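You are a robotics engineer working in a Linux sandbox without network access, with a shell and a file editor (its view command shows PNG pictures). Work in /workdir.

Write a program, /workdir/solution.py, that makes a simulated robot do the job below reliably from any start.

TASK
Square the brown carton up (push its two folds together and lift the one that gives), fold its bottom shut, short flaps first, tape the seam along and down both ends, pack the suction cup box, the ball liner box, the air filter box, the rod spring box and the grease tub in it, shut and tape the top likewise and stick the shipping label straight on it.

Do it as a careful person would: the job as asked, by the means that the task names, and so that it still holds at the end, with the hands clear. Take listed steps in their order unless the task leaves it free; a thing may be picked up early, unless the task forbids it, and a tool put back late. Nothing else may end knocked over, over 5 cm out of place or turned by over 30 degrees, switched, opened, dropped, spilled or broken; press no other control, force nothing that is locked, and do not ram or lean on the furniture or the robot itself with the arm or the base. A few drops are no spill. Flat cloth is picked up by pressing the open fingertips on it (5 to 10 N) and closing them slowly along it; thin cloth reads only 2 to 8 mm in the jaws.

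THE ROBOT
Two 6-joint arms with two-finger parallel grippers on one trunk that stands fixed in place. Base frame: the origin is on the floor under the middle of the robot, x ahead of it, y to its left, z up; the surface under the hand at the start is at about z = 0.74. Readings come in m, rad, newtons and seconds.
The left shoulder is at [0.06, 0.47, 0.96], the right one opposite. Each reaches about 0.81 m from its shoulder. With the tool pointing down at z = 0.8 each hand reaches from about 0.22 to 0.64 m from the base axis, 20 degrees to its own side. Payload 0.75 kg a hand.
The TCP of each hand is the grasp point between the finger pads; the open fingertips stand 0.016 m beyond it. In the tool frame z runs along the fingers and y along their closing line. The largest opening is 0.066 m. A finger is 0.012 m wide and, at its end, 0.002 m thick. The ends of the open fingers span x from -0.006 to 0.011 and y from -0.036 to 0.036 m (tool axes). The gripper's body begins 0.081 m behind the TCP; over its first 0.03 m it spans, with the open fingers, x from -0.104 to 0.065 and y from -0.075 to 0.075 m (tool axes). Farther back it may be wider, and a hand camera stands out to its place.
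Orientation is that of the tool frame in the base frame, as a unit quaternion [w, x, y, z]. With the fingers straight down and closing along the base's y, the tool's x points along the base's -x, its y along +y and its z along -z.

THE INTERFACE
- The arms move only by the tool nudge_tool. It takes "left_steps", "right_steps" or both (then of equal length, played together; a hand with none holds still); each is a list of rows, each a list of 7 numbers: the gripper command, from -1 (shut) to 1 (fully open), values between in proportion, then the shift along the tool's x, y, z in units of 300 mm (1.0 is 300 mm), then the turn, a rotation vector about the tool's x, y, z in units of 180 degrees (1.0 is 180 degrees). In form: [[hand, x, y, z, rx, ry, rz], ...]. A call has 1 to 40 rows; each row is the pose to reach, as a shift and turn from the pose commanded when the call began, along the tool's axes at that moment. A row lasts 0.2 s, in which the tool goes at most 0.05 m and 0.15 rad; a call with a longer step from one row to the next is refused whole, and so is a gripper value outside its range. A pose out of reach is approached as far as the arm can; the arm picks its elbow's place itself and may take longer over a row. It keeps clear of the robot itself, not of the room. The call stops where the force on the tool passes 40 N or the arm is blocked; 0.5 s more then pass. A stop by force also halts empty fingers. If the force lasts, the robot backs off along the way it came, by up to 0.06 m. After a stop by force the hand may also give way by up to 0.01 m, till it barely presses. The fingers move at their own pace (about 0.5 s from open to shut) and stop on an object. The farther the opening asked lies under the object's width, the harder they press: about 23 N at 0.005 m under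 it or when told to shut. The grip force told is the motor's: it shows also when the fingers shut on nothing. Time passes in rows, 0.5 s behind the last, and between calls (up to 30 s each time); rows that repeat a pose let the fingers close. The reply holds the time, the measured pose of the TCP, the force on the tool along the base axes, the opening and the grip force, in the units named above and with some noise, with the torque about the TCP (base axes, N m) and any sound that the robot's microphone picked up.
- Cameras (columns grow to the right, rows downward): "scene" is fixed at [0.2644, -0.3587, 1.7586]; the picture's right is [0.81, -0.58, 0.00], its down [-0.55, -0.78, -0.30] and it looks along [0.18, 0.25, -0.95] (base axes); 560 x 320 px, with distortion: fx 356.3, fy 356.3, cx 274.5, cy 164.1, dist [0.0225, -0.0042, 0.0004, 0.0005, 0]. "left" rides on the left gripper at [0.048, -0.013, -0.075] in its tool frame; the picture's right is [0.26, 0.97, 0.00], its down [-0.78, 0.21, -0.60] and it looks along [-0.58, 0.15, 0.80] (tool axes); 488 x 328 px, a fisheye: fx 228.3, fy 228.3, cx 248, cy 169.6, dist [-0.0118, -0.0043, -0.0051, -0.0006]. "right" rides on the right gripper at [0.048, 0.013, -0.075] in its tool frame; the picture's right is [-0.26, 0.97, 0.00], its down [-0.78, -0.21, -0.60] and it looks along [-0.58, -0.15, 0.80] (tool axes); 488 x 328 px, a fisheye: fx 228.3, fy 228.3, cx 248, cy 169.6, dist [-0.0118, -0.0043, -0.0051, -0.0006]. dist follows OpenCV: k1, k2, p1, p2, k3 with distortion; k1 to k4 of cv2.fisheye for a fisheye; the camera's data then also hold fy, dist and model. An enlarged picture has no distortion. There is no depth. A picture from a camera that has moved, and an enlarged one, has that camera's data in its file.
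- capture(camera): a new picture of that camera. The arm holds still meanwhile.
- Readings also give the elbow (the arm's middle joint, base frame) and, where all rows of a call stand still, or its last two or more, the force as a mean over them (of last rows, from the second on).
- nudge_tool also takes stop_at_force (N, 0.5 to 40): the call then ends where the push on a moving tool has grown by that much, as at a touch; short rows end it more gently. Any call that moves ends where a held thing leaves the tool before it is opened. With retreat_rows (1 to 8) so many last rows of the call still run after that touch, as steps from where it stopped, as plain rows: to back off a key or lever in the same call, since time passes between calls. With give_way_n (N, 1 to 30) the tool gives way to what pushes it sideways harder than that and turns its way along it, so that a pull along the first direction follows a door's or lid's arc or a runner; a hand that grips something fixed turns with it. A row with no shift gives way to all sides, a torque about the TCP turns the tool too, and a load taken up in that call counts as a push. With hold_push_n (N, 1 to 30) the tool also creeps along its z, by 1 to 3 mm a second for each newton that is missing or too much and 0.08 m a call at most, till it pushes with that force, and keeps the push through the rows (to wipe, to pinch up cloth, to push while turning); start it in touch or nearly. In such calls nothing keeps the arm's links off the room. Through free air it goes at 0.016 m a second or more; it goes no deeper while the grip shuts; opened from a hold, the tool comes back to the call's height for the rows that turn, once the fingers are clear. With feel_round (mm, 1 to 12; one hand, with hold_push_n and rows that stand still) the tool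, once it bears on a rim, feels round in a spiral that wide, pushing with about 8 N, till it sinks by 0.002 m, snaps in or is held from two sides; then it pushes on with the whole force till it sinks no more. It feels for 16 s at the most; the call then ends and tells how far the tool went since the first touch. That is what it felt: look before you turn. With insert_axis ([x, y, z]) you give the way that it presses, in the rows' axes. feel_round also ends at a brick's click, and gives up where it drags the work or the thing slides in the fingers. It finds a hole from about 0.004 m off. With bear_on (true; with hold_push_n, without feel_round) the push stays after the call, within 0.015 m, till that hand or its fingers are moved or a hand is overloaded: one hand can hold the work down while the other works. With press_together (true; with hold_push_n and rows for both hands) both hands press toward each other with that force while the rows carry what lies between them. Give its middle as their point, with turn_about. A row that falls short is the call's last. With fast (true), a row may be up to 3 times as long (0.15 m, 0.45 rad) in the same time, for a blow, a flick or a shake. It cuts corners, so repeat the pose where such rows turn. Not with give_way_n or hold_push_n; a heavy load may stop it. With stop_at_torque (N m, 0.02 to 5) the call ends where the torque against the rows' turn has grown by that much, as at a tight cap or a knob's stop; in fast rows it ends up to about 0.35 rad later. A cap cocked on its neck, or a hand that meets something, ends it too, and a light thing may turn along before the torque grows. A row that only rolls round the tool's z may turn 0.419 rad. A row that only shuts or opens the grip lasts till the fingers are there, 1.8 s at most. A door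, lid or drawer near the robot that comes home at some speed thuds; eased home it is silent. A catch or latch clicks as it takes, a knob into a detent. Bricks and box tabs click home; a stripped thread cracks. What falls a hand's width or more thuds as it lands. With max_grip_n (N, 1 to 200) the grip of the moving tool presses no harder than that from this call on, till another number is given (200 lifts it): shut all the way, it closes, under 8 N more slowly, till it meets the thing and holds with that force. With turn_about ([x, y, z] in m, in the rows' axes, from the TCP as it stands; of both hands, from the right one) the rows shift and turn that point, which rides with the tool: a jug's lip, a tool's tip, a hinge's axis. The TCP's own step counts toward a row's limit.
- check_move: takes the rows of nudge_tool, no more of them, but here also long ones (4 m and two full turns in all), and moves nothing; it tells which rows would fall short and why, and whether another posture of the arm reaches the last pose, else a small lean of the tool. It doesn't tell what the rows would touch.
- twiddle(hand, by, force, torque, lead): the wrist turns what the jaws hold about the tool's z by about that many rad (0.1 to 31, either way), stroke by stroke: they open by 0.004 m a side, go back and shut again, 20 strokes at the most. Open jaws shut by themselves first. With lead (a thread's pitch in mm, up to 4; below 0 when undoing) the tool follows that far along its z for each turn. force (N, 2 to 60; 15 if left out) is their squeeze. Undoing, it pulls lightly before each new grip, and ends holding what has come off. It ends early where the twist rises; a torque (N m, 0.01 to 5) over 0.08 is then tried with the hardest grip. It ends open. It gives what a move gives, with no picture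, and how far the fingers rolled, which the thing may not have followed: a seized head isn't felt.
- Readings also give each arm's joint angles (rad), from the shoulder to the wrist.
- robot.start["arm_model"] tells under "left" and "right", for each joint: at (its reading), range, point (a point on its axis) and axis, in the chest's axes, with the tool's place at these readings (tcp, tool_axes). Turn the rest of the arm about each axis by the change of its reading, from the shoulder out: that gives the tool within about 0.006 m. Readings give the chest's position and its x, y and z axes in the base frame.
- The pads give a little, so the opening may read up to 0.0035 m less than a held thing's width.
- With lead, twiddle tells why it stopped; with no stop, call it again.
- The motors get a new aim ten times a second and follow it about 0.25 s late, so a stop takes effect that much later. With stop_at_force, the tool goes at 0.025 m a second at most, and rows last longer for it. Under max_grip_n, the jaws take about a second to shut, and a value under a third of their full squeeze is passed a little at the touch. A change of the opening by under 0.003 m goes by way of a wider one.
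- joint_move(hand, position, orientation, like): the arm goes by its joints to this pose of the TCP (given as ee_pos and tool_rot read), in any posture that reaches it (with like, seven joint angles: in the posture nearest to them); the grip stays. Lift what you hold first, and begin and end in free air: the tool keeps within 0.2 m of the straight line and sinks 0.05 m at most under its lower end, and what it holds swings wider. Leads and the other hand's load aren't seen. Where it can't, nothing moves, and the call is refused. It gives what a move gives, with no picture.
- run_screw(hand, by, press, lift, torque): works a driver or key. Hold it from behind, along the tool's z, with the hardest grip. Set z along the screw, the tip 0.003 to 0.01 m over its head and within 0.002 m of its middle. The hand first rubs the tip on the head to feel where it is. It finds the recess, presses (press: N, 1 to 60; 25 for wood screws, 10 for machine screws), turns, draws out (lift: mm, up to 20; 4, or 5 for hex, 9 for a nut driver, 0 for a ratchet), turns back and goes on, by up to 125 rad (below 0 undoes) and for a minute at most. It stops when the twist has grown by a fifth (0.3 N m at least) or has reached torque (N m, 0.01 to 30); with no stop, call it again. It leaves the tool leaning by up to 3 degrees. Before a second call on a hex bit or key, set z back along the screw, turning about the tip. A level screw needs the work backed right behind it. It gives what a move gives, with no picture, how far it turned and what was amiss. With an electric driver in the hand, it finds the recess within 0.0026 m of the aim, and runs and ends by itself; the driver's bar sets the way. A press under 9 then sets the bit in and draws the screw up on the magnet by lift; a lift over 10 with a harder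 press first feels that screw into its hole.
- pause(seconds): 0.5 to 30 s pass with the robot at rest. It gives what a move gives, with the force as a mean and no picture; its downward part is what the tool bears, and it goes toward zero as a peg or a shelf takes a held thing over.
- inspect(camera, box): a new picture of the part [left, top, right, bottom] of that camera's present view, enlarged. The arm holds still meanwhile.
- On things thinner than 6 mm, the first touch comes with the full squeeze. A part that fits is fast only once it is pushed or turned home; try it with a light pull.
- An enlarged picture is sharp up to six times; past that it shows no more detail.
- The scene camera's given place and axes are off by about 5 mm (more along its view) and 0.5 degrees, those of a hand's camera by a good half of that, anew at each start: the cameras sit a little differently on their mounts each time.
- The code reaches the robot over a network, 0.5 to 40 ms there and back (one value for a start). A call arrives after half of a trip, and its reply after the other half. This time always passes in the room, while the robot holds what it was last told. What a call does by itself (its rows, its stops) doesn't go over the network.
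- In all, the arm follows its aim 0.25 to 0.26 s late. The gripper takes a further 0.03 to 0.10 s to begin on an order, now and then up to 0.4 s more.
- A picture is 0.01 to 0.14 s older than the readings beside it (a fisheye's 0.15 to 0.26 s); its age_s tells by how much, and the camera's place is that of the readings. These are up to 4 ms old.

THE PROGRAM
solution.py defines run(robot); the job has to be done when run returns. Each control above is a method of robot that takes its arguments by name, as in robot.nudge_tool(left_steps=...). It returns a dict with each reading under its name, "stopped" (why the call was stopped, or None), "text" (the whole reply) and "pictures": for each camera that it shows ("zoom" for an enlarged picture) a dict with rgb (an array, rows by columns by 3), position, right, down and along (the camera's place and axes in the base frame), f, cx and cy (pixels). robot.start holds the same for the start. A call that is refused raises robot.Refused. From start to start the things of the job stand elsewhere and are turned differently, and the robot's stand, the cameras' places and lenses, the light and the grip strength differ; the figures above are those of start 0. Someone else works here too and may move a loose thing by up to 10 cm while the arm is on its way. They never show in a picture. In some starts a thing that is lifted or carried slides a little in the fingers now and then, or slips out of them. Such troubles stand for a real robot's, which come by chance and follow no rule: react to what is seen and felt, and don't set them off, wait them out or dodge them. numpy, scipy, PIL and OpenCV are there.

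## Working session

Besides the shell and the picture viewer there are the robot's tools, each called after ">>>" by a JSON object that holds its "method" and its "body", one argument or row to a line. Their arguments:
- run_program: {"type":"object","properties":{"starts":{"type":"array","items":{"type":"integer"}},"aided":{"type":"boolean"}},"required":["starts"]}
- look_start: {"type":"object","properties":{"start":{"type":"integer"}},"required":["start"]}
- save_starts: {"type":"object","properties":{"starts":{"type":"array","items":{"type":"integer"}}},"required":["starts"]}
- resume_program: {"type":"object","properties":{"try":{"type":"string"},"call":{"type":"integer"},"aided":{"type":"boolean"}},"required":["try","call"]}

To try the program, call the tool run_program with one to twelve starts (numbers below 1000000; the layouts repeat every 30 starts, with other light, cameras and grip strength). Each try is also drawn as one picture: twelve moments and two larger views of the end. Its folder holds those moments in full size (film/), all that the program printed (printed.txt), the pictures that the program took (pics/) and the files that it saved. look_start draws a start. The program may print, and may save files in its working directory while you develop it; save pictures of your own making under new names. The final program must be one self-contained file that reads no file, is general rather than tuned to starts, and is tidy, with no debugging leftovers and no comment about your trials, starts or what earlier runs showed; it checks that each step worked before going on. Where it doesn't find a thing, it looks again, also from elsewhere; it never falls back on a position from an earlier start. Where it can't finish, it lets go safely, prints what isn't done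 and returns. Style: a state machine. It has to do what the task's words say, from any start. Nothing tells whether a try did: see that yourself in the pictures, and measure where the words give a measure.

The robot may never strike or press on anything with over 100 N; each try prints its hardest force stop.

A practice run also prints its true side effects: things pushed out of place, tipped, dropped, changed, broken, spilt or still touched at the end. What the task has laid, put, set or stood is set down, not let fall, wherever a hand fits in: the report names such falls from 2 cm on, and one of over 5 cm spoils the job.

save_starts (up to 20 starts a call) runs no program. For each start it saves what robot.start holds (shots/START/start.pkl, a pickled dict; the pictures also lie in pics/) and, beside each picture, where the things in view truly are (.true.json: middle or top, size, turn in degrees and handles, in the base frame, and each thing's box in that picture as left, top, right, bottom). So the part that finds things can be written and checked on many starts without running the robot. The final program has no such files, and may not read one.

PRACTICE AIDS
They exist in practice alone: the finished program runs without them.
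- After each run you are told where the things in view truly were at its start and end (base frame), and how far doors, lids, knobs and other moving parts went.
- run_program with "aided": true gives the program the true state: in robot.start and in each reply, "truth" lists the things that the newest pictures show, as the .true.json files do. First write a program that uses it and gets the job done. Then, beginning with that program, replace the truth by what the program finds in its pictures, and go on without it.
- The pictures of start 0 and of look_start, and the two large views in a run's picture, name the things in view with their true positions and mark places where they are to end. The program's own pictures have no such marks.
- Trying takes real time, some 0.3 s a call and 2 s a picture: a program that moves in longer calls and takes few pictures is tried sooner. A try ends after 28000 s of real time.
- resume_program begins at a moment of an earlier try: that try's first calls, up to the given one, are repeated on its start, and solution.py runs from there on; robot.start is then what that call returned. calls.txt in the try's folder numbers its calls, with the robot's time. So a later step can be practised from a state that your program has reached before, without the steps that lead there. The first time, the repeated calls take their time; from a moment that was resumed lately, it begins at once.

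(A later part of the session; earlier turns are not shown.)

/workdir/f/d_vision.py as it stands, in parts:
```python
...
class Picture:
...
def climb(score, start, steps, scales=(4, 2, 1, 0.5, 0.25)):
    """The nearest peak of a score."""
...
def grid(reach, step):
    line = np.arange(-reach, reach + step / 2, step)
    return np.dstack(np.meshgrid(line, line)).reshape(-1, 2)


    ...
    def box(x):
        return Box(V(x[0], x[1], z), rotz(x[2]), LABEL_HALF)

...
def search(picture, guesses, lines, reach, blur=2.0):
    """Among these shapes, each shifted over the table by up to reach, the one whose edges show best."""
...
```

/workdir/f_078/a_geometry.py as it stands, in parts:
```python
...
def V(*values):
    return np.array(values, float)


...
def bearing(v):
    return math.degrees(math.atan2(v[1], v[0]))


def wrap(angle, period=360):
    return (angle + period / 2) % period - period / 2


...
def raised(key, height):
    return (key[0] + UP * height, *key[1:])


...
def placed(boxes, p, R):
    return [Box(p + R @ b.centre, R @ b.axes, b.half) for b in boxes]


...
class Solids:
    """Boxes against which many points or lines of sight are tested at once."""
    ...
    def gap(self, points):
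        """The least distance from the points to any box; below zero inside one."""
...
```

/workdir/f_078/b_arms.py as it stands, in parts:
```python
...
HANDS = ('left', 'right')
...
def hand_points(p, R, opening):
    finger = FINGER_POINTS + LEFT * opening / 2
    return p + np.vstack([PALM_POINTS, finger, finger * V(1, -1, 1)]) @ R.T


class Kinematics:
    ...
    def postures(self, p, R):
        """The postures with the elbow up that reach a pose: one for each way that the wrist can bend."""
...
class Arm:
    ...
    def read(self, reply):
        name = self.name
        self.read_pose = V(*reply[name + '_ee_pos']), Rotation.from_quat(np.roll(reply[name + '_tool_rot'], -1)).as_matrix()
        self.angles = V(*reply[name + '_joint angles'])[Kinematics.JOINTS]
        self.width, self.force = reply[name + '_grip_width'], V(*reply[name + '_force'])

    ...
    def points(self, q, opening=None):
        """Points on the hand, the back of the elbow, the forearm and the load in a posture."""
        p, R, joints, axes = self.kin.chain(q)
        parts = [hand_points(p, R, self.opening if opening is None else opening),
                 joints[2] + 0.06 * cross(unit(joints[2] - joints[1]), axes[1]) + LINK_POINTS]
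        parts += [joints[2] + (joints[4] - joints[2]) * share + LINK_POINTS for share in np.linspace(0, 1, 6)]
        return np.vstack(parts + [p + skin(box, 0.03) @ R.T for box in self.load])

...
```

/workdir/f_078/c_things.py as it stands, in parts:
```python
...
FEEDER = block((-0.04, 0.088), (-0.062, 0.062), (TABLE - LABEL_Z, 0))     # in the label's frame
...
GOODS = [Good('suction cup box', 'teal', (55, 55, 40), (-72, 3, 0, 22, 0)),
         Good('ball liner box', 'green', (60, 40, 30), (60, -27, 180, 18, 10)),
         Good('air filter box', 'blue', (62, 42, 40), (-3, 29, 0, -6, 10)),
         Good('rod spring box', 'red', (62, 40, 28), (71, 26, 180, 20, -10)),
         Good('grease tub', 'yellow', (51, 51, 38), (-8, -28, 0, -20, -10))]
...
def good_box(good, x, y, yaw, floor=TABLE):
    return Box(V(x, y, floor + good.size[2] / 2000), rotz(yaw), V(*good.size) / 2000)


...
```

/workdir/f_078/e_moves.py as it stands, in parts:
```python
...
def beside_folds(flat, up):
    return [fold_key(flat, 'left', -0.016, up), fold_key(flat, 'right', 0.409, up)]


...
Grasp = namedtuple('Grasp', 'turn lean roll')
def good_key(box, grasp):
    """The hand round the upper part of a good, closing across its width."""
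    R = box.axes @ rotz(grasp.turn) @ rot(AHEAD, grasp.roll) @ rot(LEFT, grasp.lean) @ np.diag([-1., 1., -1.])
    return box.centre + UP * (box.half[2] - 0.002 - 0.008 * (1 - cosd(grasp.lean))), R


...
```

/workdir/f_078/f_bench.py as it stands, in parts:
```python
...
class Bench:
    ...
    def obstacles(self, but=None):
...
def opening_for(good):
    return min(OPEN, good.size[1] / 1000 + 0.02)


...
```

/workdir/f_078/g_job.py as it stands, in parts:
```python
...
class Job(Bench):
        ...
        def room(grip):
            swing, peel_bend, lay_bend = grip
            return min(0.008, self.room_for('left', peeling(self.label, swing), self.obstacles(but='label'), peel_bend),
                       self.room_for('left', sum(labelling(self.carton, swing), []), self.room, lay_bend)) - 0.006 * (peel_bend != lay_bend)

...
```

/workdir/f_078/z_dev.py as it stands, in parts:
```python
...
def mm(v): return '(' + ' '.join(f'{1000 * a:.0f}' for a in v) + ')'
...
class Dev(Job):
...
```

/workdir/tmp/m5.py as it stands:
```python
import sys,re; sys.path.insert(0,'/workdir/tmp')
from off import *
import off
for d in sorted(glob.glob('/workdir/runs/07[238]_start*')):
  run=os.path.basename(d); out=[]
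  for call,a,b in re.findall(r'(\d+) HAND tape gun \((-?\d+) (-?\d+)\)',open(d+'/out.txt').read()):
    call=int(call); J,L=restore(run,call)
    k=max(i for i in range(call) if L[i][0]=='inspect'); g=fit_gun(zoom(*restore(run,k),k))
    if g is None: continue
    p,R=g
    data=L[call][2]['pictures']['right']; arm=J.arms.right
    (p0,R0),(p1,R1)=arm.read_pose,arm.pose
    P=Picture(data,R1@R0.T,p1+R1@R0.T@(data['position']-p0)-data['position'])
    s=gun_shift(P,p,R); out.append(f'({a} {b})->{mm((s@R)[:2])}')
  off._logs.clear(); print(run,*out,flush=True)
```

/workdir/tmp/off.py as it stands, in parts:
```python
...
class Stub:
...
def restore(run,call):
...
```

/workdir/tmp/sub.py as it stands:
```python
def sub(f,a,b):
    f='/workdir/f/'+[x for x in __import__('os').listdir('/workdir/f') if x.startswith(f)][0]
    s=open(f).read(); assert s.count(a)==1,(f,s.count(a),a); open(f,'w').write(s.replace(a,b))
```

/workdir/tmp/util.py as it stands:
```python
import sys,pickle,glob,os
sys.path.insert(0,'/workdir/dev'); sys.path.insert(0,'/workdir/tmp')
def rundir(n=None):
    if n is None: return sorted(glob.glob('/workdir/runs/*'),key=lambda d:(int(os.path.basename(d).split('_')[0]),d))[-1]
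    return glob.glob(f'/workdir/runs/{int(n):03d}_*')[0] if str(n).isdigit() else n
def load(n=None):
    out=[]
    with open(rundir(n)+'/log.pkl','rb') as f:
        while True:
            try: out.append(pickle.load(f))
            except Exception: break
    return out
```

View /workdir/tmp/a.png

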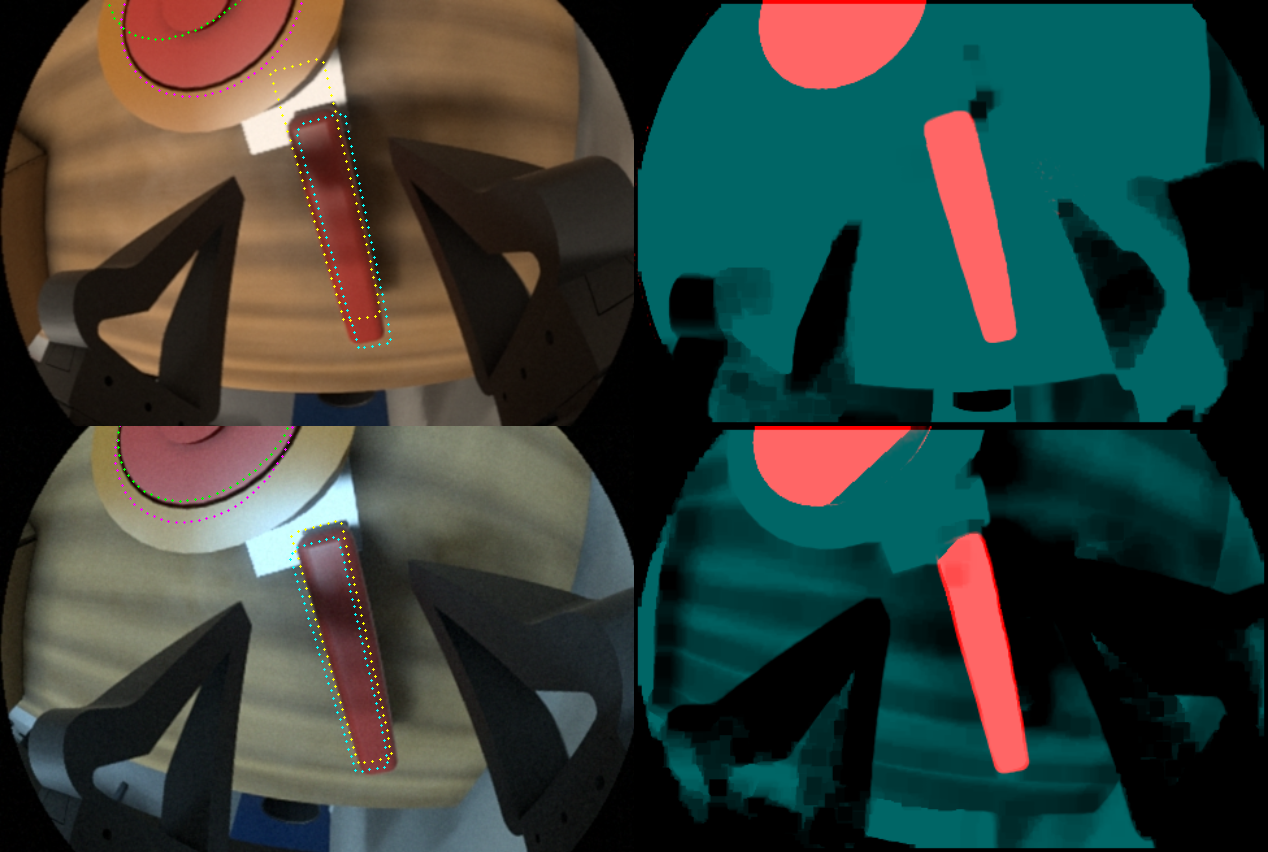

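```bash
cd /workdir/tmp && cat > m6.py <<'E'
from sub import sub
sub('d_','''    return V(*climb(score, max(grid(0.048, 0.008), key=score), V(0.001, 0.001)), 0)
''','''    starts = [V(0, 0)] + sorted(grid(0.048, 0.008), key=score)[-4:]
    return V(*max((climb(score, start, V(0.001, 0.001)) for start in starts), key=score), 0)
''')
E
python3 m6.py; python3 m5.py | grep -o "([-0-9 ]*)->([-0-9 ]*)" | sed 's/.*->//' | tr '\n' ' '; cd ..; grep -n "def climb" -A16 f/a_geometry.py; grep -n "def grid" -A4 f/a_geometry.py; sed -n 1,26p f/e_moves.py; sed -n 150,258p f/b_arms.py
```

```text
(4 -2) (4 -2) (4 -2) (4 -2) (5 2) (5 0) (0 -2) (1 -3) (1 1) (1 0) (3 -4) (3 -4) (3 -5) (3 -6) (3 -3) (2 -4) (1 -0) (-1 2) (2 0) (3 3) (2 -3) (2 -2) (-2 -0) (-2 0) (-1 -0) (-1 -5) (4 2) (2 2) (2 2) (-2 -1) (-3 2) (2 -7) (3 -8) (2 -1) (2 -1) (2 -6) (4 -2) (4 -3) (4 -2) (2 -1) (2 -1) (3 -1) (4 3) (3 3) (3 3) (1 -5) (0 -5) (4 5) (3 5) (4 -2) (4 -1) (4 -2) (4 -2) (4 -2) (3 -2) (4 -3) (0 2) (0 3) (1 3) (-1 -4) (1 -10) (-1 -3) (-0 -4) (4 -4) (3 -4) (3 -0) (3 -1) (3 2) (3 2) (3 -1) (3 0) 

# ---------------------------------------------------------------- the hands' work, as lists of strokes

Stroke = namedtuple('Stroke', 'speed ways hold may_stop check', defaults=[False, None])
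POINT = V(0, 0, TIP[2])
OUTSIDE = HALF_LENGTH + CARD / 2
TUBE_SLIDE, TUBE_REST = 0.122, 84       # how far squaring slides the carton, and the angle that it springs back to
SHORT_REST, SPREAD_REST = 68, -63       # where flaps come to rest after being bent right in or right out
SHUT_REST, GATHERED_REST = 53, -16      # where long flaps do after being shut, or being pushed back from outside
BOTTOM_UP, ON_SIDE, UPRIGHT = 0.854, 0.823, 0.81    # how high the carton is held by its ends when it rests in these ways


def stroke(speed, hold=0, **ways):
    return Stroke(speed, {hand: [way] if isinstance(way, tuple) else way for hand, way in ways.items()}, hold)


def together(speed, pairs, hold=0):
    return stroke(speed, hold, left=[pair[0] for pair in pairs], right=[pair[1] for pair in pairs])


def home(part):
    """The same stroke, where meeting a firm stop is as good as getting to its end."""
    return part._replace(may_stop=True)


    @property
    def lag(self):
        """How far the tool is held off its goal."""
        return self.pose[0] - self.goal[0]

    def points(self, q, opening=None):
        """Points on the hand, the back of the elbow, the forearm and the load in a posture."""
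        p, R, joints, axes = self.kin.chain(q)
        parts = [hand_points(p, R, self.opening if opening is None else opening),
                 joints[2] + 0.06 * cross(unit(joints[2] - joints[1]), axes[1]) + LINK_POINTS]
        parts += [joints[2] + (joints[4] - joints[2]) * share + LINK_POINTS for share in np.linspace(0, 1, 6)]
        return np.vstack(parts + [p + skin(box, 0.03) @ R.T for box in self.load])

    def strength(self, point, direction):
        """How hard the waist can push there in a level direction."""
        return WAIST_TORQUE / max(0.3, abs(cross(point - self.kin.shoulder, direction)[2]))

    def boxes(self, q=None, bare=False):
        p, R, joints, axes = self.kin.chain(self.aim if q is None else q)
        fingers = [block(x, (s * self.width / 2, s * (self.width / 2 + thick)), z) for s in (1, -1)
                   for x, thick, z in (((-0.01, 0.018), 0.012, (-0.015, 0.016)), ((-0.02, 0.029), 0.024, (-0.081, -0.015)))]
        links = [Box((a + b) / 2, frame(b - a, axes[1]), V(width, 0.035, norm(b - a) / 2 + 0.03))
                 for a, b, width in ((joints[1], joints[2], 0.055), (joints[2], joints[4], 0.04))]
        return placed(PALM + fingers + ([] if bare else self.load), p, R) + links

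    def follow(self, keys, q, step=0.25):
        """The postures along keys from the posture q on, or None where the arm cannot follow them."""
        way = []
        for p, R, *_ in keys:
            p0, R0 = self.kin.pose(q)
            turn = rvec(R @ R0.T)
            count = math.ceil(max(norm(p - p0) / 0.2, norm(turn), 1e-6) / step)
            for share in np.arange(1, count + 1) / count:
                last, q = q, self.kin.nearest(p0 + share * (p - p0), rmat(share * turn) @ R0, q)
                if q is None or np.abs(q - last).max() > 1.0:
                    return None
            way.append(q)
        return way


class Arms:
    """Both arms, moved in true coordinates."""

    def __init__(self, robot):
        self.robot = robot
        self.left, self.right = Arm('left', robot.start), Arm('right', robot.start)
        self.shoulders, self.heard = (self.left.kin.shoulder, self.right.kin.shoulder), []

    def __getitem__(self, hand):
        return getattr(self, hand)

    def call(self, hands, control, **arguments):
        """Run a control of the robot; a move that ends early is a Trouble."""
        try:
            reply = getattr(self.robot, control)(**arguments)
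        except self.robot.Refused as refusal:
            raise Trouble(f'{control} was refused: {refusal}') from refusal
        self.left.read(reply)
        self.right.read(reply)
        lines = reply['text'].split('\n')
        self.heard += [sound for line in lines if line.startswith('heard: ') for sound in line[7:].split(', ')]
        short = [line for line in lines if 'out of reach' in line]
        if reply['stopped'] or short:
            for hand in hands:
                self[hand].give_up_aim(sagging=not reply['stopped'])
            raise Trouble(reply['stopped'] or short[0])

    def move(self, speed=0.12, turn=0.6, hold=0, **ways):
        """Move one hand or both through keys along straight lines; they pass their n-th keys together."""
        ways = {hand: [way] if isinstance(way, tuple) else list(way) for hand, way in ways.items()}
        count = max(map(len, ways.values()))
        for hand, way in ways.items():
            keys = [(*self[hand].goal, self[hand].opening, self[hand].push)]
            for key in way + way[-1:] * (count - len(way)):
                keys.append((*key, *(keys[-1][2], np.zeros(3))[len(key) - 2:]))
            ways[hand] = keys
        spans = np.max([[max(norm(b[0] - a[0]) / speed, norm(rvec(b[1] @ a[1].T)) / turn, norm(b[3] - a[3]) / 12, 1e-3)
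                         for a, b in zip(way, way[1:])] for way in ways.values()], axis=0)
        times = np.r_[0, np.cumsum(spans)]
        ticks = math.ceil(times[-1] / 0.2)
        phases = np.interp(np.r_[np.arange(1, ticks + 1) / ticks, np.ones(hold)] * times[-1], times, np.arange(count + 1))
        plans = {hand: self.plan(self[hand], way, phases) for hand, way in ways.items()}
        while any(plans.values()):
            rows = {hand: self[hand].rows(plan[:40]) for hand, plan in plans.items()}
            count = min(map(len, rows.values()))
            for hand, plan in plans.items():
                self[hand].opening = plan[count - 1][1]
            self.call(plans, 'nudge_tool', **{hand + '_steps': part[:count] for hand, part in rows.items()})
            for hand, plan in plans.items():
                self[hand].told, _, self[hand].aim = plan[count - 1]
                del plan[:count]

    @staticmethod
    def plan(arm, keys, phases):
        """For each row: the pose to ask for, the opening and the true posture."""
        q, rows = arm.aim, []
        for phase in phases:
            n = min(len(keys) - 2, max(0, math.ceil(phase - 1e-9) - 1))
            (p0, R0, _, push0), (p1, R1, opening, push1), share = keys[n], keys[n + 1], phase - n
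            last, q = q, arm.kin.nearest(p0 + share * (p1 - p0), rmat(share * rvec(R1 @ R0.T)) @ R0, q)
            if q is None or np.abs(q - last).max() > 0.9:
                raise Trouble(f'the {arm.name} hand cannot reach {p1.round(3)}')
            arm.stick, arm.push = np.clip(arm.stick + 2 * (q - last), -STICK, STICK), push0 + share * (push1 - push0)
            rows.append((arm.command(q), float(opening), q))
        return rows

    def grip(self, hand, opening, rows=4):
        self.move(**{hand: (*self[hand].goal, opening)}, hold=rows - 1)
```

```bash
cd /workdir && grep "LEARN" runs/078_start55/out.txt; a=$(grep -n "touch_table" runs/078_start55/out.txt | head -1 | cut -d: -f1); sed -n "$a,+32p" runs/078_start55/out.txt | cut -c1-150; grep -n "def solve_errors" -A42 f/d_vision.py; for d in runs/078_start*; do echo $d $(grep LEARN $d/out.txt | tail -2 | cut -c8-); done
```

```text
  LEARN 0.49 cam [-0.41 -0.07 -0.03] (2 -7 1) [-0.9 -0.5  0.3  3.2 -0.8  1.1] [-1.1  0.1  0.3  2.8 -1.2  0.7]
  LEARN 0.46 cam [-0.4  -0.   -0.07] (4 -8 0) [-1.  -0.2  0.2  3.3 -0.9  1.8] [-1.2  0.2  0.3  2.9 -1.2 -0.4]
  LEARN 0.43 cam [-0.36  0.01 -0.06] (4 -9 0) [-1.1 -0.1  0.2  3.3 -0.9  1.8] [-1.2  0.2  0.3  3.  -1.2 -0. ]
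  LEARN 0.45 cam [-0.22  0.16 -0.05] (6 -11 -3) [-0.9  0.   0.1  3.1 -0.9  2.2] [-1.2  0.7  0.4  3.  -1.1  0. ]
== 83 touch_table t=92 cpu=8
  84 SEE goods teal(424 118)E(4 -1) green(525 116)E(3 -1) blue(352 8)E(3 -0) red(314 157)E(4 0) yellow(559 6)E(3 -0)
  85 SEE flat carton (464 -29) yaw -90.1 angle 2 ERR (4 -2) -0.1 true bb0 bw178 bt0 q 0.56 cpu 0.2
  86 s L (474 201 841) lag(-1 1 1) F(-6 3 1) w66 
  87 m L (477 200 772) lag(2 -0 2) F(1 -0 2) w0 
  88 m L (476 200 760) lag(0 0 2) F(1 -1 3) w0 
  89 m L (475 202 740) lag(-0 1 1) F(-0 2 4) w0 >> TEAL(436 360 791)-90/0
  90 m L (475 202 740) lag(-0 1 5) F(-4 5 10) w0 
  91 m L (475 202 740) lag(0 1 9) F(-8 6 16) w0 
  92 m L (475 199 837) lag(0 -1 -3) F(1 -1 -4) w0 >> TEAL(435 362 750)-91/0
  93 s L (313 59 839) lag(-2 -1 -1) F(4 -6 -2) w0 
  94 m L (314 59 772) lag(-1 -1 2) F(-0 0 2) w0 >> FILT(410 19 760)-49/0
  95 m L (314 59 760) lag(-1 -1 2) F(1 -0 3) w0 >> FILT(418 21 760)-48/0
  96 m L (315 59 741) lag(-0 -1 2) F(1 -0 6) w0 
  97 m L (315 59 741) lag(-0 -1 6) F(-1 2 10) w0 
  98 m L (315 59 741) lag(-0 -1 10) F(-5 8 16) w0 
  99 m L (314 60 838) lag(-1 0 -2) F(-1 0 -3) w0 
  100 s L (330 359 1035) lag(-0 -1 2) F(3 -2 2) w0 
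  101 s R (375 -479 840) lag(-0 1 0) F(1 0 2) w66 
  102 m R (374 -480 771) lag(-1 -0 1) F(1 1 2) w0 
  103 m R (374 -480 757) lag(-1 -0 -1) F(-0 -1 2) w0 
  104 m R (373 -481 739) lag(-2 -1 -0) F(-0 0 2) w0 
  105 m R (373 -481 739) lag(-2 -1 4) F(-6 -0 16) w0 
  106 m R (376 -482 839) lag(1 -2 -1) F(0 2 -3) w0 
  107 s R (492 42 843) lag(-3 2 3) F(-5 -6 1) w0 >> TEAL(437 355 771)-89/0
  108 m R (491 43 771) lag(-3 3 1) F(-4 -5 2) w0 
  109 m R (493 45 762) lag(-2 5 4) F(-4 -5 2) w0 
  110 m R (495 47 751) lag(-0 6 12) F(-4 -4 6) w0 
  111 m R (491 42 837) lag(-4 2 -3) F(0 1 -4) w0 
  112 s R (331 -461 1065) lag(0 -1 2) F(4 2 3) w0 >> TEAL(435 362 750)-91/0
  LEARN 0.45 cam [-0.22  0.16 -0.05] (6 -11 -3) [-0.9  0.   0.1  3.1 -0.9  2.2] [-1.2  0.7  0.4  3.  -1.1  0. ]
== 112 make_room t=131 cpu=10
  113 SEE goods teal(423 117)E(3 -2) green(523 115)E(1 -2) blue(418 17)E(2 -2) red(313 156)E(3 -1) yellow(557 4)E(1 -2)
428:def solve_errors(arms, sights, touches):
429-    """The scene camera's turn and shift and both arms' joint offsets, from fingertips seen and the table touched."""
430-    def pose(x, hand, angles):
431-        return arms[hand].kin.pose(angles + x[6:].reshape(2, 6)[HANDS.index(hand)])
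432-
433-    def misfit(x):
434-        out = [x / np.r_[[0.007] * 3, 0.005, 0.005, 0.009, np.tile([0.012, 0.012, 0.012, 0.035, 0.035, 0.035], 2)] * 0.7]
435-        for hand, angles, picture, fingers in sights:
436-            p, R = pose(x, hand, angles)
437-            picture.place(rmat(x[:3]), x[3:6])
438-            out += [(picture.project(p + R @ tip) - uv) * norm(p - picture.eye) / picture.focal[0] / 0.0008 for tip, uv in fingers]
439-        for hand, angles in touches:
440-            p, R = pose(x, hand, angles)
441-            out.append([(hand_points(p, R, 0)[:, 2].min() + 0.0005 - TABLE) / 0.0006])
442-        return np.concatenate(out)
443-
444-    result = least_squares(misfit, np.zeros(18), loss='soft_l1', x_scale=0.01, max_nfev=40)
445-    return result.x, float(np.median(np.abs(misfit(result.x)[18:]))) * 0.0008
runs/078_start35 0.38 cam [-0.78 -0.44 0.13] (-2 2 3) [-0. -0.5 -0.1 0. 1.5 1.8] [ 1.7 -0.3 -0.3 -3.9 0.7 3.9] 0.40 cam [-0.73 -0.14 0.09] (3 0 -4) [ 0. 0.3 -0.3 -0.1 1.4 2.3] [ 1.6 0.5 -0.2 -3.8 0.8 3.7]
runs/078_start36 0.32 cam [-0.03 -0.21 0.38] (1 1 2) [-1. -0.2 -0.1 2.1 0.3 -3.6] [ 0.5 0.1 0.1 -0.9 -1.4 -1.2] 0.38 cam [-0.07 -0.08 0.38] (3 2 2) [-1. 0.1 -0.2 2.1 0.3 -3.4] [ 0.6 0.1 0.1 -0.9 -1.4 -1.2]
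runs/078_start37
runs/078_start38 0.53 cam [0.53 0.45 0.15] (8 -3 -0) [-2.1 -1. 0.5 5.4 -1. -2.2] [-0.2 0.1 0.2 1.2 -2.3 2.8] 0.50 cam [0.48 0.4 0.09] (7 -3 -1) [-2.2 -0.5 0.4 5.5 -0.9 -2.1] [-0.3 0.1 0.3 1.2 -2.3 2.6]
runs/078_start45 0.41 cam [ 0.01 -0.36 -0.53] (-0 -1 -3) [ 2.1 -0. -0.3 -4.1 -2.5 4.2] [ 0.3 -0.4 -0.2 -2.1 0.2 -1.3] 0.51 cam [ 0.04 -0.01 -0.52] (4 -2 -5) [ 2.1 0.5 -0.4 -4.1 -2.5 4.5] [ 0.3 0.3 -0.2 -2. 0.3 -1.1]
runs/078_start48 0.34 cam [-0.47 -0.44 0.35] (-1 -1 10) [-0.8 -0.8 0.2 1.4 -0.2 3.7] [ 1.1 -0.2 -0.6 -2.4 -1.3 2.1] 0.40 cam [-0.44 -0.1 0.4 ] (6 -2 11) [-0.9 -0.3 0.2 1.4 -0.2 3.6] [ 1.1 0.2 -0.6 -2.4 -1.3 2.1]
runs/078_start52 0.33 cam [ 0. -0.34 0.91] (-1 5 9) [-0.3 -0.6 0.4 -0.4 -0.1 3.9] [-1. -0.2 -0.1 4.5 -1.5 -3.5] 0.38 cam [ 0.1 -0.26 0.88] (1 3 6) [-0.4 -0. 0.3 -0.3 -0.1 3.8] [-1.2 0. -0. 4.5 -1.5 -3.5]
runs/078_start55 0.43 cam [-0.36 0.01 -0.06] (4 -9 0) [-1.1 -0.1 0.2 3.3 -0.9 1.8] [-1.2 0.2 0.3 3. -1.2 -0. ] 0.45 cam [-0.22 0.16 -0.05] (6 -11 -3) [-0.9 0. 0.1 3.1 -0.9 2.2] [-1.2 0.7 0.4 3. -1.1 0. ]
runs/078_start57 0.32 cam [0.39 0.18 0.79] (-2 0 1) [-0.3 0. 0.5 -0.6 2.1 -3.4] [ 0.3 -0. 0.2 1.1 -0.4 3.5] 0.28 cam [0.36 0.22 0.79] (-1 1 1) [-0.3 0. 0.5 -0.6 2.1 -3.4] [ 0.3 0. 0.2 1.1 -0.4 3.4]
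runs/078_start70 0.28 cam [0.02 0.09 0.55] (9 -4 -6) [-0.5 -0. -0.2 0.6 -1. 0.9] [ 0.3 -0. -0.2 0.1 -2.5 -3.9] 0.36 cam [0.04 0.36 0.59] (14 -5 -7) [-0.5 0.3 -0.1 0.6 -1. 1.1] [ 0.4 0.3 -0.1 0.1 -2.5 -3.7]
runs/078_start73 0.28 cam [ 0.72 0.48 -0.19] (-2 -2 -2) [-0.9 -0.3 0.6 2.2 0.1 3.1] [ 0.2 0.1 0. -0. -0.1 -1.2] 0.25 cam [ 0.72 0.54 -0.21] (-1 -2 -3) [-0.9 -0.3 0.6 2.1 0.1 2.8] [ 0.2 0.2 0. -0. -0.1 -1.3]
runs/078_start77 0.40 cam [ 0.25 -0.29 -0.73] (-3 1 -4) [ 0.8 -0.6 0.3 -1.6 -1.4 0.5] [-2.6 -0.6 0.4 6.7 -0.2 3.7] 0.42 cam [ 0.27 -0.14 -0.68] (-0 -0 -6) [ 0.6 -0.1 0.2 -1.6 -1.4 0.4] [-2.6 -0.4 0.4 6.7 -0.3 3.7]
```

```bash
cd /workdir && cat > tmp/m7.py <<'E'
import glob,re
for d in sorted(glob.glob('/workdir/runs/07[238]_start*')):
    t=open(d+'/out.txt').read()
    m=re.search(r'touch_table.*?LEARN',t,re.S)
    if not m: continue
    rows=re.findall(r'(\d+) ([ms]) ([LR]) \((-?\d+) (-?\d+) (\d+)\) lag\(\S+ \S+ (\S+)\) F\(\S+ \S+ (\S+)\)',m.group(0))
    out=[]
    for i,r in enumerate(rows):
        if i and r[1]=='m' and int(r[5])>800 and int(rows[i-1][5])<770:
            a,b=rows[i-2],rows[i-1]; out.append(f'{b[2]}({b[3]},{b[4]}) {a[5]}>{b[5]} l{b[6]} F{b[7]}')
    print(d[-11:],' | '.join(out))
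E
python3 tmp/m7.py
```

```text
/072_start0 L(343,-15) 742>742 l7 F13 | L(385,48) 741>741 l10 F18 | R(365,5) 742>742 l7 F14 | R(668,-399) 745>745 l10 F14
/072_start1 L(300,155) 741>741 l6 F18 | R(522,-63) 743>743 l12 F12 | R(380,-468) 757>741 l2 F18
072_start11 L(295,214) 758>743 l4 F15 | L(296,14) 745>745 l10 F16 | R(295,-265) 742>742 l7 F29 | R(376,78) 744>744 l9 F10
072_start15 L(364,120) 744>744 l9 F19 | L(486,162) 745>745 l10 F14 | R(525,3) 760>748 l9 F4 | R(365,-479) 758>742 l3 F18
072_start16 L(320,150) 739>739 l8 F20 | L(321,210) 740>740 l5 F16 | R(602,-331) 742>742 l11 F15 | R(661,-226) 743>743 l12 F11
072_start19 L(406,69) 743>743 l8 F12 | L(426,230) 742>742 l7 F14 | R(403,75) 744>744 l9 F8 | R(647,-432) 742>742 l11 F13
072_start20 L(441,245) 739>739 l8 F17 | L(318,-161) 739>739 l12 F9 | R(319,-217) 758>743 l4 F16 | R(319,46) 745>745 l10 F16
072_start23 L(303,-6) 742>742 l7 F14 | L(386,117) 741>741 l10 F16 | R(305,-3) 742>742 l11 F16 | R(668,-447) 744>743 l12 F14
/072_start5 L(392,175) 740>740 l9 F18 | L(429,75) 741>740 l9 F16 | R(573,-165) 742>742 l11 F13 | R(448,40) 745>745 l10 F9
/072_start6 L(330,83) 741>741 l10 F18 | L(372,126) 741>741 l10 F18 | R(369,-455) 741>741 l6 F25 | R(348,131) 745>745 l14 F13
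/072_start7 L(325,184) 742>742 l7 F19 | L(464,124) 743>742 l11 F19 | R(608,-93) 744>744 l9 F6 | R(365,-435) 758>741 l2 F13
/072_start8 L(305,46) 760>747 l8 F15 | L(447,207) 760>748 l9 F15 | R(365,-456) 757>742 l3 F19 | R(405,111) 747>747 l12 F10
073_start18 L(315,226) 759>743 l4 F15 | L(316,-157) 759>747 l8 F8 | R(398,65) 747>747 l12 F13 | R(436,-437) 758>745 l6 F20
073_start21 L(366,241) 738>738 l7 F21 | L(305,-82) 737>737 l10 F10 | R(284,-201) 738>738 l7 F24 | R(448,84) 739>739 l12 F7
073_start22 L(562,193) 740>739 l12 F18 | R(625,-121) 738>738 l15 F12 | R(317,17) 736>736 l9 F16
073_start25 L(325,63) 739>739 l8 F13 | R(365,-496) 739>739 l4 F21 | R(484,49) 740>740 l9 F7
073_start26 L(305,109) 741>741 l6 F13 | L(488,171) 742>742 l11 F16 | R(647,-268) 746>745 l10 F10 | R(305,-49) 741>741 l10 F17
073_start28 L(421,230) 740>740 l5 F13 | L(501,188) 741>741 l10 F13 | R(601,-87) 743>743 l8 F8 | R(381,-431) 741>740 l5 F24
073_start29 L(430,94) 744>744 l9 F14 | L(493,238) 743>743 l12 F19 | R(428,100) 742>742 l11 F8 | R(371,-426) 741>741 l6 F22
073_start39 R(599,-83) 737>737 l14 F10 | R(637,-428) 736>736 l9 F11
073_start40 L(561,195) 740>740 l13 F20 | L(320,175) 740>740 l9 F23 | R(360,-445) 740>740 l5 F26 | R(316,56) 743>743 l12 F17
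073_start47 L(308,4) 760>749 l10 F17 | L(512,226) 760>750 l11 F16 | R(308,-279) 757>742 l3 F26 | R(472,48) 748>748 l12 F11
078_start35 L(381,180) 759>745 l6 F14 | L(440,101) 747>747 l12 F18 | R(579,-159) 759>750 l11 F17 | R(437,23) 759>752 l13 F17
078_start36 L(309,74) 742>742 l7 F14 | L(532,139) 744>744 l9 F13 | R(308,78) 741>741 l10 F13 | R(673,-368) 741>741 l10 F10
078_start38 L(326,50) 744>744 l9 F14 | L(505,175) 746>746 l11 F18 | R(649,-148) 742>741 l10 F8 | R(364,-449) 739>739 l4 F22
078_start45 L(485,169) 744>744 l9 F14 | R(526,-349) 745>745 l10 F17 | R(482,36) 760>749 l10 F10
078_start48 L(306,231) 759>743 l4 F19 | L(307,-72) 747>747 l12 F14 | R(406,53) 745>745 l10 F10 | R(364,-430) 758>744 l5 F27
078_start52 L(364,275) 759>743 l4 F16 | L(668,235) 760>748 l9 F9 | R(607,-102) 744>745 l9 F7 | R(321,15) 742>742 l7 F14
078_start55 L(475,202) 740>740 l9 F16 | L(315,59) 741>741 l10 F16 | R(373,-481) 739>739 l4 F16 | R(495,47) 762>751 l12 F6
078_start57 R(289,-220) 740>740 l5 F25 | R(652,-403) 741>741 l10 F12
078_start70 L(315,159) 742>742 l7 F17 | L(314,180) 758>742 l3 F13 | R(376,-441) 757>741 l2 F16 | R(312,62) 745>745 l10 F16
078_start73 L(330,-6) 740>740 l9 F13 | L(454,-4) 741>741 l10 F12 | R(329,-5) 741>741 l10 F15 | R(672,-368) 742>742 l11 F13
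078_start77 L(497,240) 745>745 l10 F15 | L(312,-163) 760>748 l9 F7 | R(314,-300) 759>741 l2 F16 | R(377,43) 742>742 l11 F13
```

```bash
cd /workdir && a=$(grep -n "square_up" runs/078_start57/out.txt | head -1 | cut -d: -f1); sed -n "$((a-6)),+110p" runs/078_start57/out.txt | cut -c1-165 | grep -v "SEE goods\|SEE tape\| s [LR] "; grep -n "def fold_key" -B1 -A30 f/e_moves.py
```

```text
  126 SEE flat carton (482 46) yaw -89.2 angle 2 ERR (-4 3) 0.8 true  q 0.60 cpu 0.2
== 126 slide_flat t=151 cpu=16
== 126 square_up t=151 cpu=16
  129 m L (482 59 773) lag(0 -3 3) F(-0 0 4) w66 | R (488 -363 772) lag(-0 -0 2) F(1 0 1) w66 
  130 m L (481 55 770) lag(-1 -7 12) F(-4 2 8) w65 
  131 m L (479 55 750) lag(-2 -7 11) F(-7 5 10) w64 
  132 m L (480 54 750) lag(-2 -7 15) F(-16 12 15) w64 
  133 m L (481 54 749) lag(-1 -8 18) F(-17 13 19) w63 >> SHIP(598 128 821)-83/0
  134 m L (477 59 748) lag(-4 -3 -2) F(5 -5 -3) w66 >> SHIP(598 128 815)-83/0
  135 m R (487 -363 759) lag(-1 0 1) F(2 1 2) w66 
  136 m R (486 -363 740) lag(-1 -0 1) F(0 -0 2) w66 
  137 m R (486 -363 740) lag(-1 0 5) F(-4 -1 11) w66 
  138 m R (487 -363 739) lag(-1 -0 8) F(-9 -2 17) w66 
  139 m R (485 -363 740) lag(-2 -0 -1) F(3 1 -2) w66 
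square_up: a finger came down on the carton
  140 m L (478 60 749) lag(-4 -2 -1) F(4 -4 -4) w66 
  141 m L (482 80 843) lag(0 0 -3) F(0 -0 -4) w66 
  143 m R (485 -363 741) lag(-2 -0 1) F(3 1 -3) w66 
  144 m R (487 -367 838) lag(-1 1 -2) F(0 -0 -2) w66 
== 145 make_room t=178 cpu=16
  149 SEE flat carton (482 46) yaw -89.2 angle 2 ERR (-4 3) 0.8 true  q 0.61 cpu 0.2
== 149 slide_flat t=180 cpu=17
== 149 square_up t=180 cpu=17
  152 m L (482 59 774) lag(1 -3 4) F(-1 0 4) w65 | R (489 -363 772) lag(2 -0 2) F(1 -0 3) w66 
  153 m L (478 57 759) lag(-4 -5 1) F(-4 3 3) w65 
  154 m L (480 55 750) lag(-2 -7 11) F(-18 13 14) w64 
  155 m L (478 56 750) lag(-3 -6 -1) F(4 -6 -3) w65 
  156 m R (489 -363 759) lag(1 -0 1) F(0 0 2) w66 
  157 m R (488 -363 740) lag(0 -0 1) F(0 0 2) w66 
  158 m R (488 -363 740) lag(1 -0 5) F(-2 -2 9) w66 
  159 m R (488 -363 740) lag(1 -0 9) F(-5 -2 16) w66 
  160 m R (486 -363 741) lag(-2 -1 -0) F(4 -0 -5) w66 
square_up: a finger came down on the carton
  161 m L (478 57 751) lag(-4 -5 0) F(4 -4 -2) w66 
  162 m L (480 81 845) lag(-1 0 -2) F(-1 -1 -3) w66 
  164 m R (485 -363 742) lag(-2 0 1) F(3 0 -2) w66 
  165 m R (486 -367 839) lag(-2 1 -2) F(-0 0 -3) w66 
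== 166 make_room t=206 cpu=18
  170 SEE flat carton (482 46) yaw -89.2 angle 2 ERR (-4 3) 0.8 true  q 0.60 cpu 0.2
== 170 slide_flat t=207 cpu=19
== 170 square_up t=207 cpu=19
  173 m L (482 62 774) lag(-0 -0 4) F(-0 1 3) w66 | R (489 -363 771) lag(1 -0 1) F(0 -1 1) w66 
  174 m L (478 58 762) lag(-3 -4 4) F(-0 -1 3) w66 
  175 m L (480 58 750) lag(-2 -4 11) F(-18 14 17) w63 
  176 m L (478 59 750) lag(-4 -3 -1) F(2 -3 -2) w65 
  177 m R (489 -363 759) lag(1 -0 1) F(-1 -0 3) w66 
  178 m R (489 -363 740) lag(1 -0 1) F(-1 -0 4) w66 
  179 m R (489 -363 740) lag(1 -0 5) F(-2 -0 11) w66 
  180 m R (489 -363 740) lag(1 0 9) F(-6 -3 18) w66 
  181 m R (488 -363 740) lag(-0 -0 -0) F(5 1 -3) w66 
square_up: a finger came down on the carton
  182 m L (478 60 751) lag(-4 -2 -0) F(1 -2 -2) w65 
  183 m L (481 81 844) lag(-0 1 -3) F(1 -1 -4) w66 
  185 m R (487 -363 741) lag(-0 -0 0) F(3 1 -3) w66 
  186 m R (486 -368 840) lag(-2 0 -0) F(0 1 -3) w66 
== 187 make_room t=233 cpu=19
  191 SEE flat carton (482 46) yaw -89.2 angle 2 ERR (-4 3) 0.8 true  q 0.61 cpu 0.2
== 191 slide_flat t=234 cpu=20
== 191 square_up t=234 cpu=20
  194 m L (480 62 772) lag(-2 -0 2) F(2 0 2) w66 | R (487 -364 773) lag(-1 -1 3) F(0 -1 2) w66 
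  195 m L (477 61 757) lag(-5 -1 -1) F(-4 3 1) w66 
  196 m L (478 58 742) lag(-4 -4 3) F(-6 5 6) w65 
  197 m L (478 58 742) lag(-4 -4 7) F(-11 9 9) w65 
  198 m L (477 59 742) lag(-5 -3 -1) F(-2 0 -3) w66 
  199 m R (487 -364 759) lag(-1 -1 1) F(-2 -0 2) w66 
  200 m R (487 -364 740) lag(-1 -1 1) F(0 -2 4) w66 
  201 m R (487 -364 740) lag(-1 -1 5) F(-7 -2 12) w66 
  202 m R (487 -364 740) lag(-1 -1 9) F(-10 -4 19) w66 
  203 m R (486 -364 740) lag(-2 -1 -1) F(3 0 -2) w66 
  204 m L (477 58 742) lag(-5 -4 2) F(-4 1 5) w65 
  205 m L (480 50 742) lag(-2 1 2) F(-13 18 12) w64 | R (488 -348 742) lag(0 2 2) F(-6 -9 2) w66 
  206 m L (479 48 742) lag(-3 -1 2) F(-14 26 12) w65 | R (487 -346 770) lag(-0 -1 -0) F(4 -15 -2) w66 >> lw12
  207 m L (480 48 742) lag(-2 -1 2) F(-8 21 10) w65 | R (487 -335 806) lag(-0 6 2) F(-1 -12 -0) w66 >> SHIP(598 128 817)-83/7 lw26
  208 m L (486 -67 764) lag(2 4 -1) F(-7 13 4) w66 | R (487 -268 898) lag(-1 10 15) F(-4 -2 14) w66 >> C(446 -197 836)89 SHIP(598 128 815)-83/0 lw111
  209 m L (482 70 842) lag(0 1 -3) F(6 -4 -3) w66 | R (485 -225 870) lag(-1 5 7) F(-7 -3 4) w66 >> C(445 -194 823)90 lw126
  210 m R (487 -210 854) lag(1 -4 13) F(-8 -8 10) w66 >> C(447 -199 823)90 lw135
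  211 m R (486 -292 892) lag(-1 1 2) F(7 4 1) w66 >> C(445 -204 823)90 lw103
  212 m R (485 -313 938) lag(-2 -1 -3) F(-0 1 -4) w66 >> lw83
== 212 stand_up t=273 cpu=20
  214 SEE opened carton (486 -84) yaw -89.2 angle 84 ERR (-3 2) 0.8 true lw82 lb-0 lt-0 rb0 bb0 q 0.50 cpu 0.6
68-
69:def fold_key(flat, hand, along, up, lean=None, push=0, press=0, tip=TIP):
70-    """An open hand beside a fold of the flat carton, pushing toward the other fold and pressing down."""
71-    toward = flat.along * (1 if hand == 'right' else -1)
72-    if lean is None:
73-        lean = 8 if hand == 'right' else 27
74-    return (*tip_at(flat.fold + flat.along * along + UP * up, leaning(toward, lean, toward), OPEN, tip), -push * toward - press * UP)
75-
76-
77-def beside_folds(flat, up):
78-    return [fold_key(flat, 'left', -0.016, up), fold_key(flat, 'right', 0.409, up)]
79-
80-
81-def squeezing(flat, floors, push, lift):
82-    """The left hand stops its fold on the table while the right one pushes the other in and lifts it."""
83-    return [fold_key(flat, 'left', -0.003, floors[0] - 0.002, push=push, press=5),
84-            fold_key(flat, 'right', 0.396 - 0.15 * lift, floors[1] + lift, push=push)]
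85-
86-
87-def raising_walls(flat, floors=(0, 0)):
88-    """The right hand takes the rising fold up and well past square, so that it springs back square."""
89-    def slide(angle):
90-        return TUBE_SLIDE * (cosd(45) - cosd(np.clip(angle, 45, 105))) / (cosd(45) - cosd(105))
91-
92-    def behind(angle, push):
93-        if angle <= 45:
94-            return squeezing(flat, floors, push, 0)[0]
95-        up = np.interp(angle, (50, 70, 90), (0.009, 0.018, 0.025))
96-        return fold_key(flat, 'left', slide(angle) + (up - 0.007) * cosd(angle) / sind(angle), up,
97-                        np.interp(angle, (50, 70, 105), (27, 33, 58)), push)
98-
99-    def corner(angle, overlap, press, push=0):
```

```bash
cd /workdir && grep -n "PALM\b.*=" -A8 f/b_arms.py | head -30; grep -n "def hand_points" -A10 f/b_arms.py; cat > tmp/m8.py <<'E'
import sys,re; sys.path.insert(0,'/workdir/tmp')
from off import *
import off
for d in sorted(glob.glob('/workdir/runs/07[238]_start*')):
  run=os.path.basename(d); out=[]
  for call in re.findall(r'== (\d+) square_up',open(d+'/out.txt').read())[:1]:
    ck=pickle.loads(zlib.decompress(open(f'{d}/ck_{call}.bin','rb').read())); J=Dev(Stub(),ck)
    pts=hand_points(*beside_folds(J.tube,0)[0][:3])
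    out.append(f"{mm(J.tube[:2])} feeder {1000*Solids(placed([FEEDER],*J.label[:2])).gap(pts):.0f} label {1000*Solids([J.label]).gap(pts):.0f} board {1000*Solids(J.room[2:]).gap(pts):.0f} goods {1000*Solids(list(J.goods.values())).gap(pts):.0f}")
  print(run,*out,flush=True)
E
python3 tmp/m8.py; sed -n 75,84p runs/078_start57/out.txt | cut -c1-150;  grep -n "SEE flat\|SEE label" runs/078_start57/out.txt | head -8
```

```text
12:PALM = [block(*spans, scale=0.001) for spans in (
13-    ((-19, 19), (-75, 75), (-81, -100)), ((19, 62), (-26, 26), (-70, -92)), ((-115, -60), (-25, 25), (-92, -140)),
14-    ((-60, -19), (-15, 15), (-85, -115)), ((-30, 30), (-32, 32), (-100, -230)))]
15-PALM_POINTS = np.vstack([skin(box, step) for box, step in zip(PALM, (0.015, 0.015, 0.018, 0.02, 0.035))])
16-FINGER_POINTS = np.vstack([[V(x, y, 16 - 61 * s) / 1000 for s in np.linspace(0, 1, 8)
17-                            for x in np.linspace(-1.5 - 19 * s, 6 + 22 * s, 3) for y in (6 * s, 2 + 22 * s)],
18-                           skin(block((-20, 29), (6, 24), (-45, -81), 0.001), 0.02)])
19-LINK_POINTS = 0.036 * np.vstack([np.eye(3), -np.eye(3), CORNERS / math.sqrt(3)])
20-PLATFORM = block((-0.4, 0.19), (-0.6, 0.6), (0, 0.83))
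28:def hand_points(p, R, opening):
29-    finger = FINGER_POINTS + LEFT * opening / 2
30-    return p + np.vstack([PALM_POINTS, finger, finger * V(1, -1, 1)]) @ R.T
31-
32-
33-class Kinematics:
34-    """A waist, a shoulder, an elbow and a spherical wrist."""
35-    JOINTS = [0, 1, 3, 4, 5, 6]
36-
37-    def __init__(self, model, chest):
38-        at, points, self.limits = (np.array(model[key])[self.JOINTS] for key in ('at', 'point', 'range'))
072_start0 (365 -37) feeder 138 label 121 board 182 goods 13
072_start1 (311 -25) feeder 222 label 209 board 177 goods -1
072_start11 (358 21) feeder 174 label 160 board 171 goods 2
072_start15 (346 -55) feeder 178 label 162 board 207 goods 3
072_start16 (420 7) feeder 93 label 85 board 181 goods 10
072_start19 (383 20) feeder 88 label 71 board 169 goods 10
072_start20 (422 36) feeder 95 label 81 board 169 goods 10
072_start23 (414 -30) feeder 82 label 70 board 162 goods 25
072_start5 (358 -35) feeder 180 label 164 board 188 goods 12
072_start6 (407 22) feeder 131 label 114 board 163 goods 25
072_start7 (429 26) feeder 90 label 97 board 213 goods 20
072_start8 (391 40) feeder 146 label 129 board 142 goods 10
073_start18 (452 23) feeder 107 label 90 board 143 goods 16
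073_start21 (377 -2) feeder 125 label 127 board 195 goods 22
073_start22 (381 37) feeder 142 label 125 board 156 goods 18
073_start25 (407 -29) feeder 123 label 106 board 173 goods 12
073_start26 (393 -37) feeder 140 label 126 board 185 goods 10
073_start27
073_start28 (386 69) feeder 144 label 144 board 118 goods 4
073_start29 (427 25) feeder 120 label 106 board 168 goods 10
073_start39 (315 -8) feeder 162 label 149 board 202 goods 10
073_start40 (398 -8) feeder 158 label 153 board 180 goods 10
073_start43
073_start47 (348 -12) feeder 221 label 221 board 195 goods 10
078_start35 (357 -37) feeder 168 label 153 board 263 goods 37
078_start36 (346 6) feeder 179 label 164 board 187 goods 2
078_start37
078_start38 (370 39) feeder 184 label 167 board 148 goods 10
078_start45 (368 -55) feeder 156 label 142 board 172 goods 5
078_start48 (454 18) feeder 100 label 83 board 130 goods 13
078_start52
078_start55 (403 -29) feeder 125 label 110 board 188 goods 11
078_start57 (482 46) feeder 5 label 4 board 94 goods 15
078_start70 (409 -7) feeder 149 label 146 board 166 goods 8
078_start73 (363 -44) feeder 179 label 172 board 177 goods 14
078_start77 (459 36) feeder 106 label 102 board 215 goods 22
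  SHIFT rod spring box left Grasp(turn=180, lean=0, roll=0) (258 97 754)
  99 s L (429 80 822) lag(-1 -0 2) F(-6 7 -0) w66 >> TEAL(386 360 791)-90/0
  100 m L (431 79 793) lag(1 -1 3) F(0 -0 2) w60 
  101 HAND rod spring box (-0 -3)
  102 m L (430 80 790) lag(-0 -0 0) F(1 -1 2) w60 
  103 m L (429 79 752) lag(-1 1 2) F(-0 1 2) w60 >> TEAL(385 362 750)-91/0
  104 m L (427 80 751) lag(-2 1 1) F(-3 3 2) w39 
  105 m L (427 80 815) lag(-2 2 -5) F(1 -0 -3) w39 >> SPRI(436 75 818)-117/1 TEAL(386 360 791)-90/0
  106 m L (254 97 817) lag(-1 -0 -2) F(4 -5 -4) w39 >> SPRI(264 94 820)-91/0 TEAL(385 362 750)-91/0
  107 m L (254 98 817) lag(-1 0 -2) F(3 -6 -3) w39 
5:  5 SEE label (600 123 815) yaw 7 ERR (2 -5 0) -0 tilt 0 q 0.00 cpu 0.2
7:  7 SEE flat carton (433 -3) yaw -73.7 angle 2 ERR (5 -7) 0.3 true bb0 q 0.55 cpu 0.8
53:  79 SEE flat carton (425 7) yaw -72.9 angle 2 ERR (-2 3) 1.1 true bb0 bw178 q 0.60 cpu 0.2
74:  98 SEE flat carton (425 7) yaw -72.9 angle 2 ERR (-2 3) 1.1 true bb0 q 0.60 cpu 0.2
105:  126 SEE flat carton (482 46) yaw -89.2 angle 2 ERR (-4 3) 0.8 true  q 0.60 cpu 0.2
132:  149 SEE flat carton (482 46) yaw -89.2 angle 2 ERR (-4 3) 0.8 true  q 0.61 cpu 0.2
157:  170 SEE flat carton (482 46) yaw -89.2 angle 2 ERR (-4 3) 0.8 true  q 0.60 cpu 0.2
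182:  191 SEE flat carton (482 46) yaw -89.2 angle 2 ERR (-4 3) 0.8 true  q 0.61 cpu 0.2
```

```bash
cd /workdir && cat > tmp/m9.py <<'E'
import sys,re; sys.path.insert(0,'/workdir/tmp')
from off import *
J,L=restore('078_start52',131); J.goods[GOODS[0]]=good_box(GOODS[0],.578,.28,0)
good=GOODS[3]; box=J.goods[good]; print(box.centre,bearing(box.axes[:,0]), J.label.centre)
things=J.obstacles(but=good); solids=Solids(things); res=[]
for hand in HANDS:
  arm=J.arms[hand]
  for turn in (0,180):
    for twist in range(-40,41,10):
      for lean in range(-60,61,15):
        for roll in range(-36,37,9):
            g=Grasp(turn+twist,lean,roll); key=good_key(box,g)
            low,high=(max(arm.kin.postures(*raised(key,up)),key=lambda q:q[4],default=None) for up in (0,0.07))
            if low is None or high is None: continue
            ease=min(arm.kin.ease(low),arm.kin.ease(high))
            if ease<=0: continue
            pts=arm.points(low,opening_for(good)); gaps=[Solids([t]).gap(pts) for t in things]; 
            res.append((round(min(gaps)*1000,1),int(np.argmin(gaps)),hand,g,round(ease,2),round(min(low[2],high[2]),2),round(min(low[4],high[4]),2)))
res=[r for r in res if r[0]>0 and r[5]>0.4 and r[6]>0]
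print(len(res))
for r in sorted(res,key=lambda r:abs(wrap(r[3].turn,180))+abs(r[3].roll))[:25]: print(r)
for i,t in enumerate(things): print(i,t.centre,t.half)
E
python3 tmp/m9.py
```

```text
[ 0.589 -0.011  0.754] -3.0000000000000004 [0.625 0.101 0.815]
7
(3.3, 1, 'right', Grasp(turn=20, lean=-45, roll=9), np.float64(0.05), np.float64(0.92), np.float64(0.4))
(8.1, 1, 'right', Grasp(turn=30, lean=-45, roll=0), np.float64(0.05), np.float64(0.92), np.float64(0.4))
(3.3, 1, 'right', Grasp(turn=30, lean=-45, roll=-9), np.float64(0.01), np.float64(0.85), np.float64(0.53))
(3.3, 1, 'right', Grasp(turn=30, lean=-45, roll=9), np.float64(0.07), np.float64(0.97), np.float64(0.29))
(8.1, 1, 'right', Grasp(turn=40, lean=-45, roll=0), np.float64(0.07), np.float64(0.96), np.float64(0.31))
(3.3, 1, 'right', Grasp(turn=40, lean=-45, roll=-9), np.float64(0.05), np.float64(0.94), np.float64(0.37))
(3.3, 1, 'right', Grasp(turn=40, lean=-45, roll=9), np.float64(0.07), np.float64(0.97), np.float64(0.29))
0 [-0.105  0.     0.415] [0.295 0.6   0.415]
1 [ 0.738 -0.143  0.37 ] [0.462 0.468 0.37 ]
2 [0.738 0.676 0.405] [0.462 0.324 0.405]
3 [ 0.35  -0.743  1.   ] [0.85  0.132 1.   ]
4 [ 0.917 -0.282  0.838] [0.205 0.245 0.045]
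5 [0.578 0.28  0.76 ] [0.028 0.028 0.02 ]
6 [0.35  0.183 0.755] [0.03  0.02  0.015]
7 [0.453 0.212 0.76 ] [0.031 0.021 0.02 ]
8 [0.464 0.105 0.759] [0.025 0.025 0.019]
9 [ 0.427 -0.523  0.77 ] [0.064 0.011 0.017]
10 [ 0.636 -0.447  0.77 ] [0.024 0.021 0.028]
11 [ 0.539 -0.465  0.744] [0.085 0.035 0.004]
12 [ 0.525 -0.443  0.772] [0.053 0.022 0.028]
13 [ 0.525 -0.443  0.772] [0.053 0.022 0.028]
14 [ 0.525 -0.443  0.772] [0.053 0.022 0.028]
15 [ 0.525 -0.443  0.772] [0.053 0.022 0.028]
16 [0.649 0.105 0.777] [0.064 0.062 0.037]
17 [0.625 0.101 0.815] [0.057 0.038 0.   ]
18 [ 0.457 -0.283  0.748] [0.132 0.002 0.117]
19 [ 0.411 -0.127  0.742] [0.132 0.002 0.117]
20 [ 0.467 -0.317  0.745] [0.128 0.002 0.081]
21 [ 0.401 -0.093  0.745] [0.128 0.002 0.081]
```

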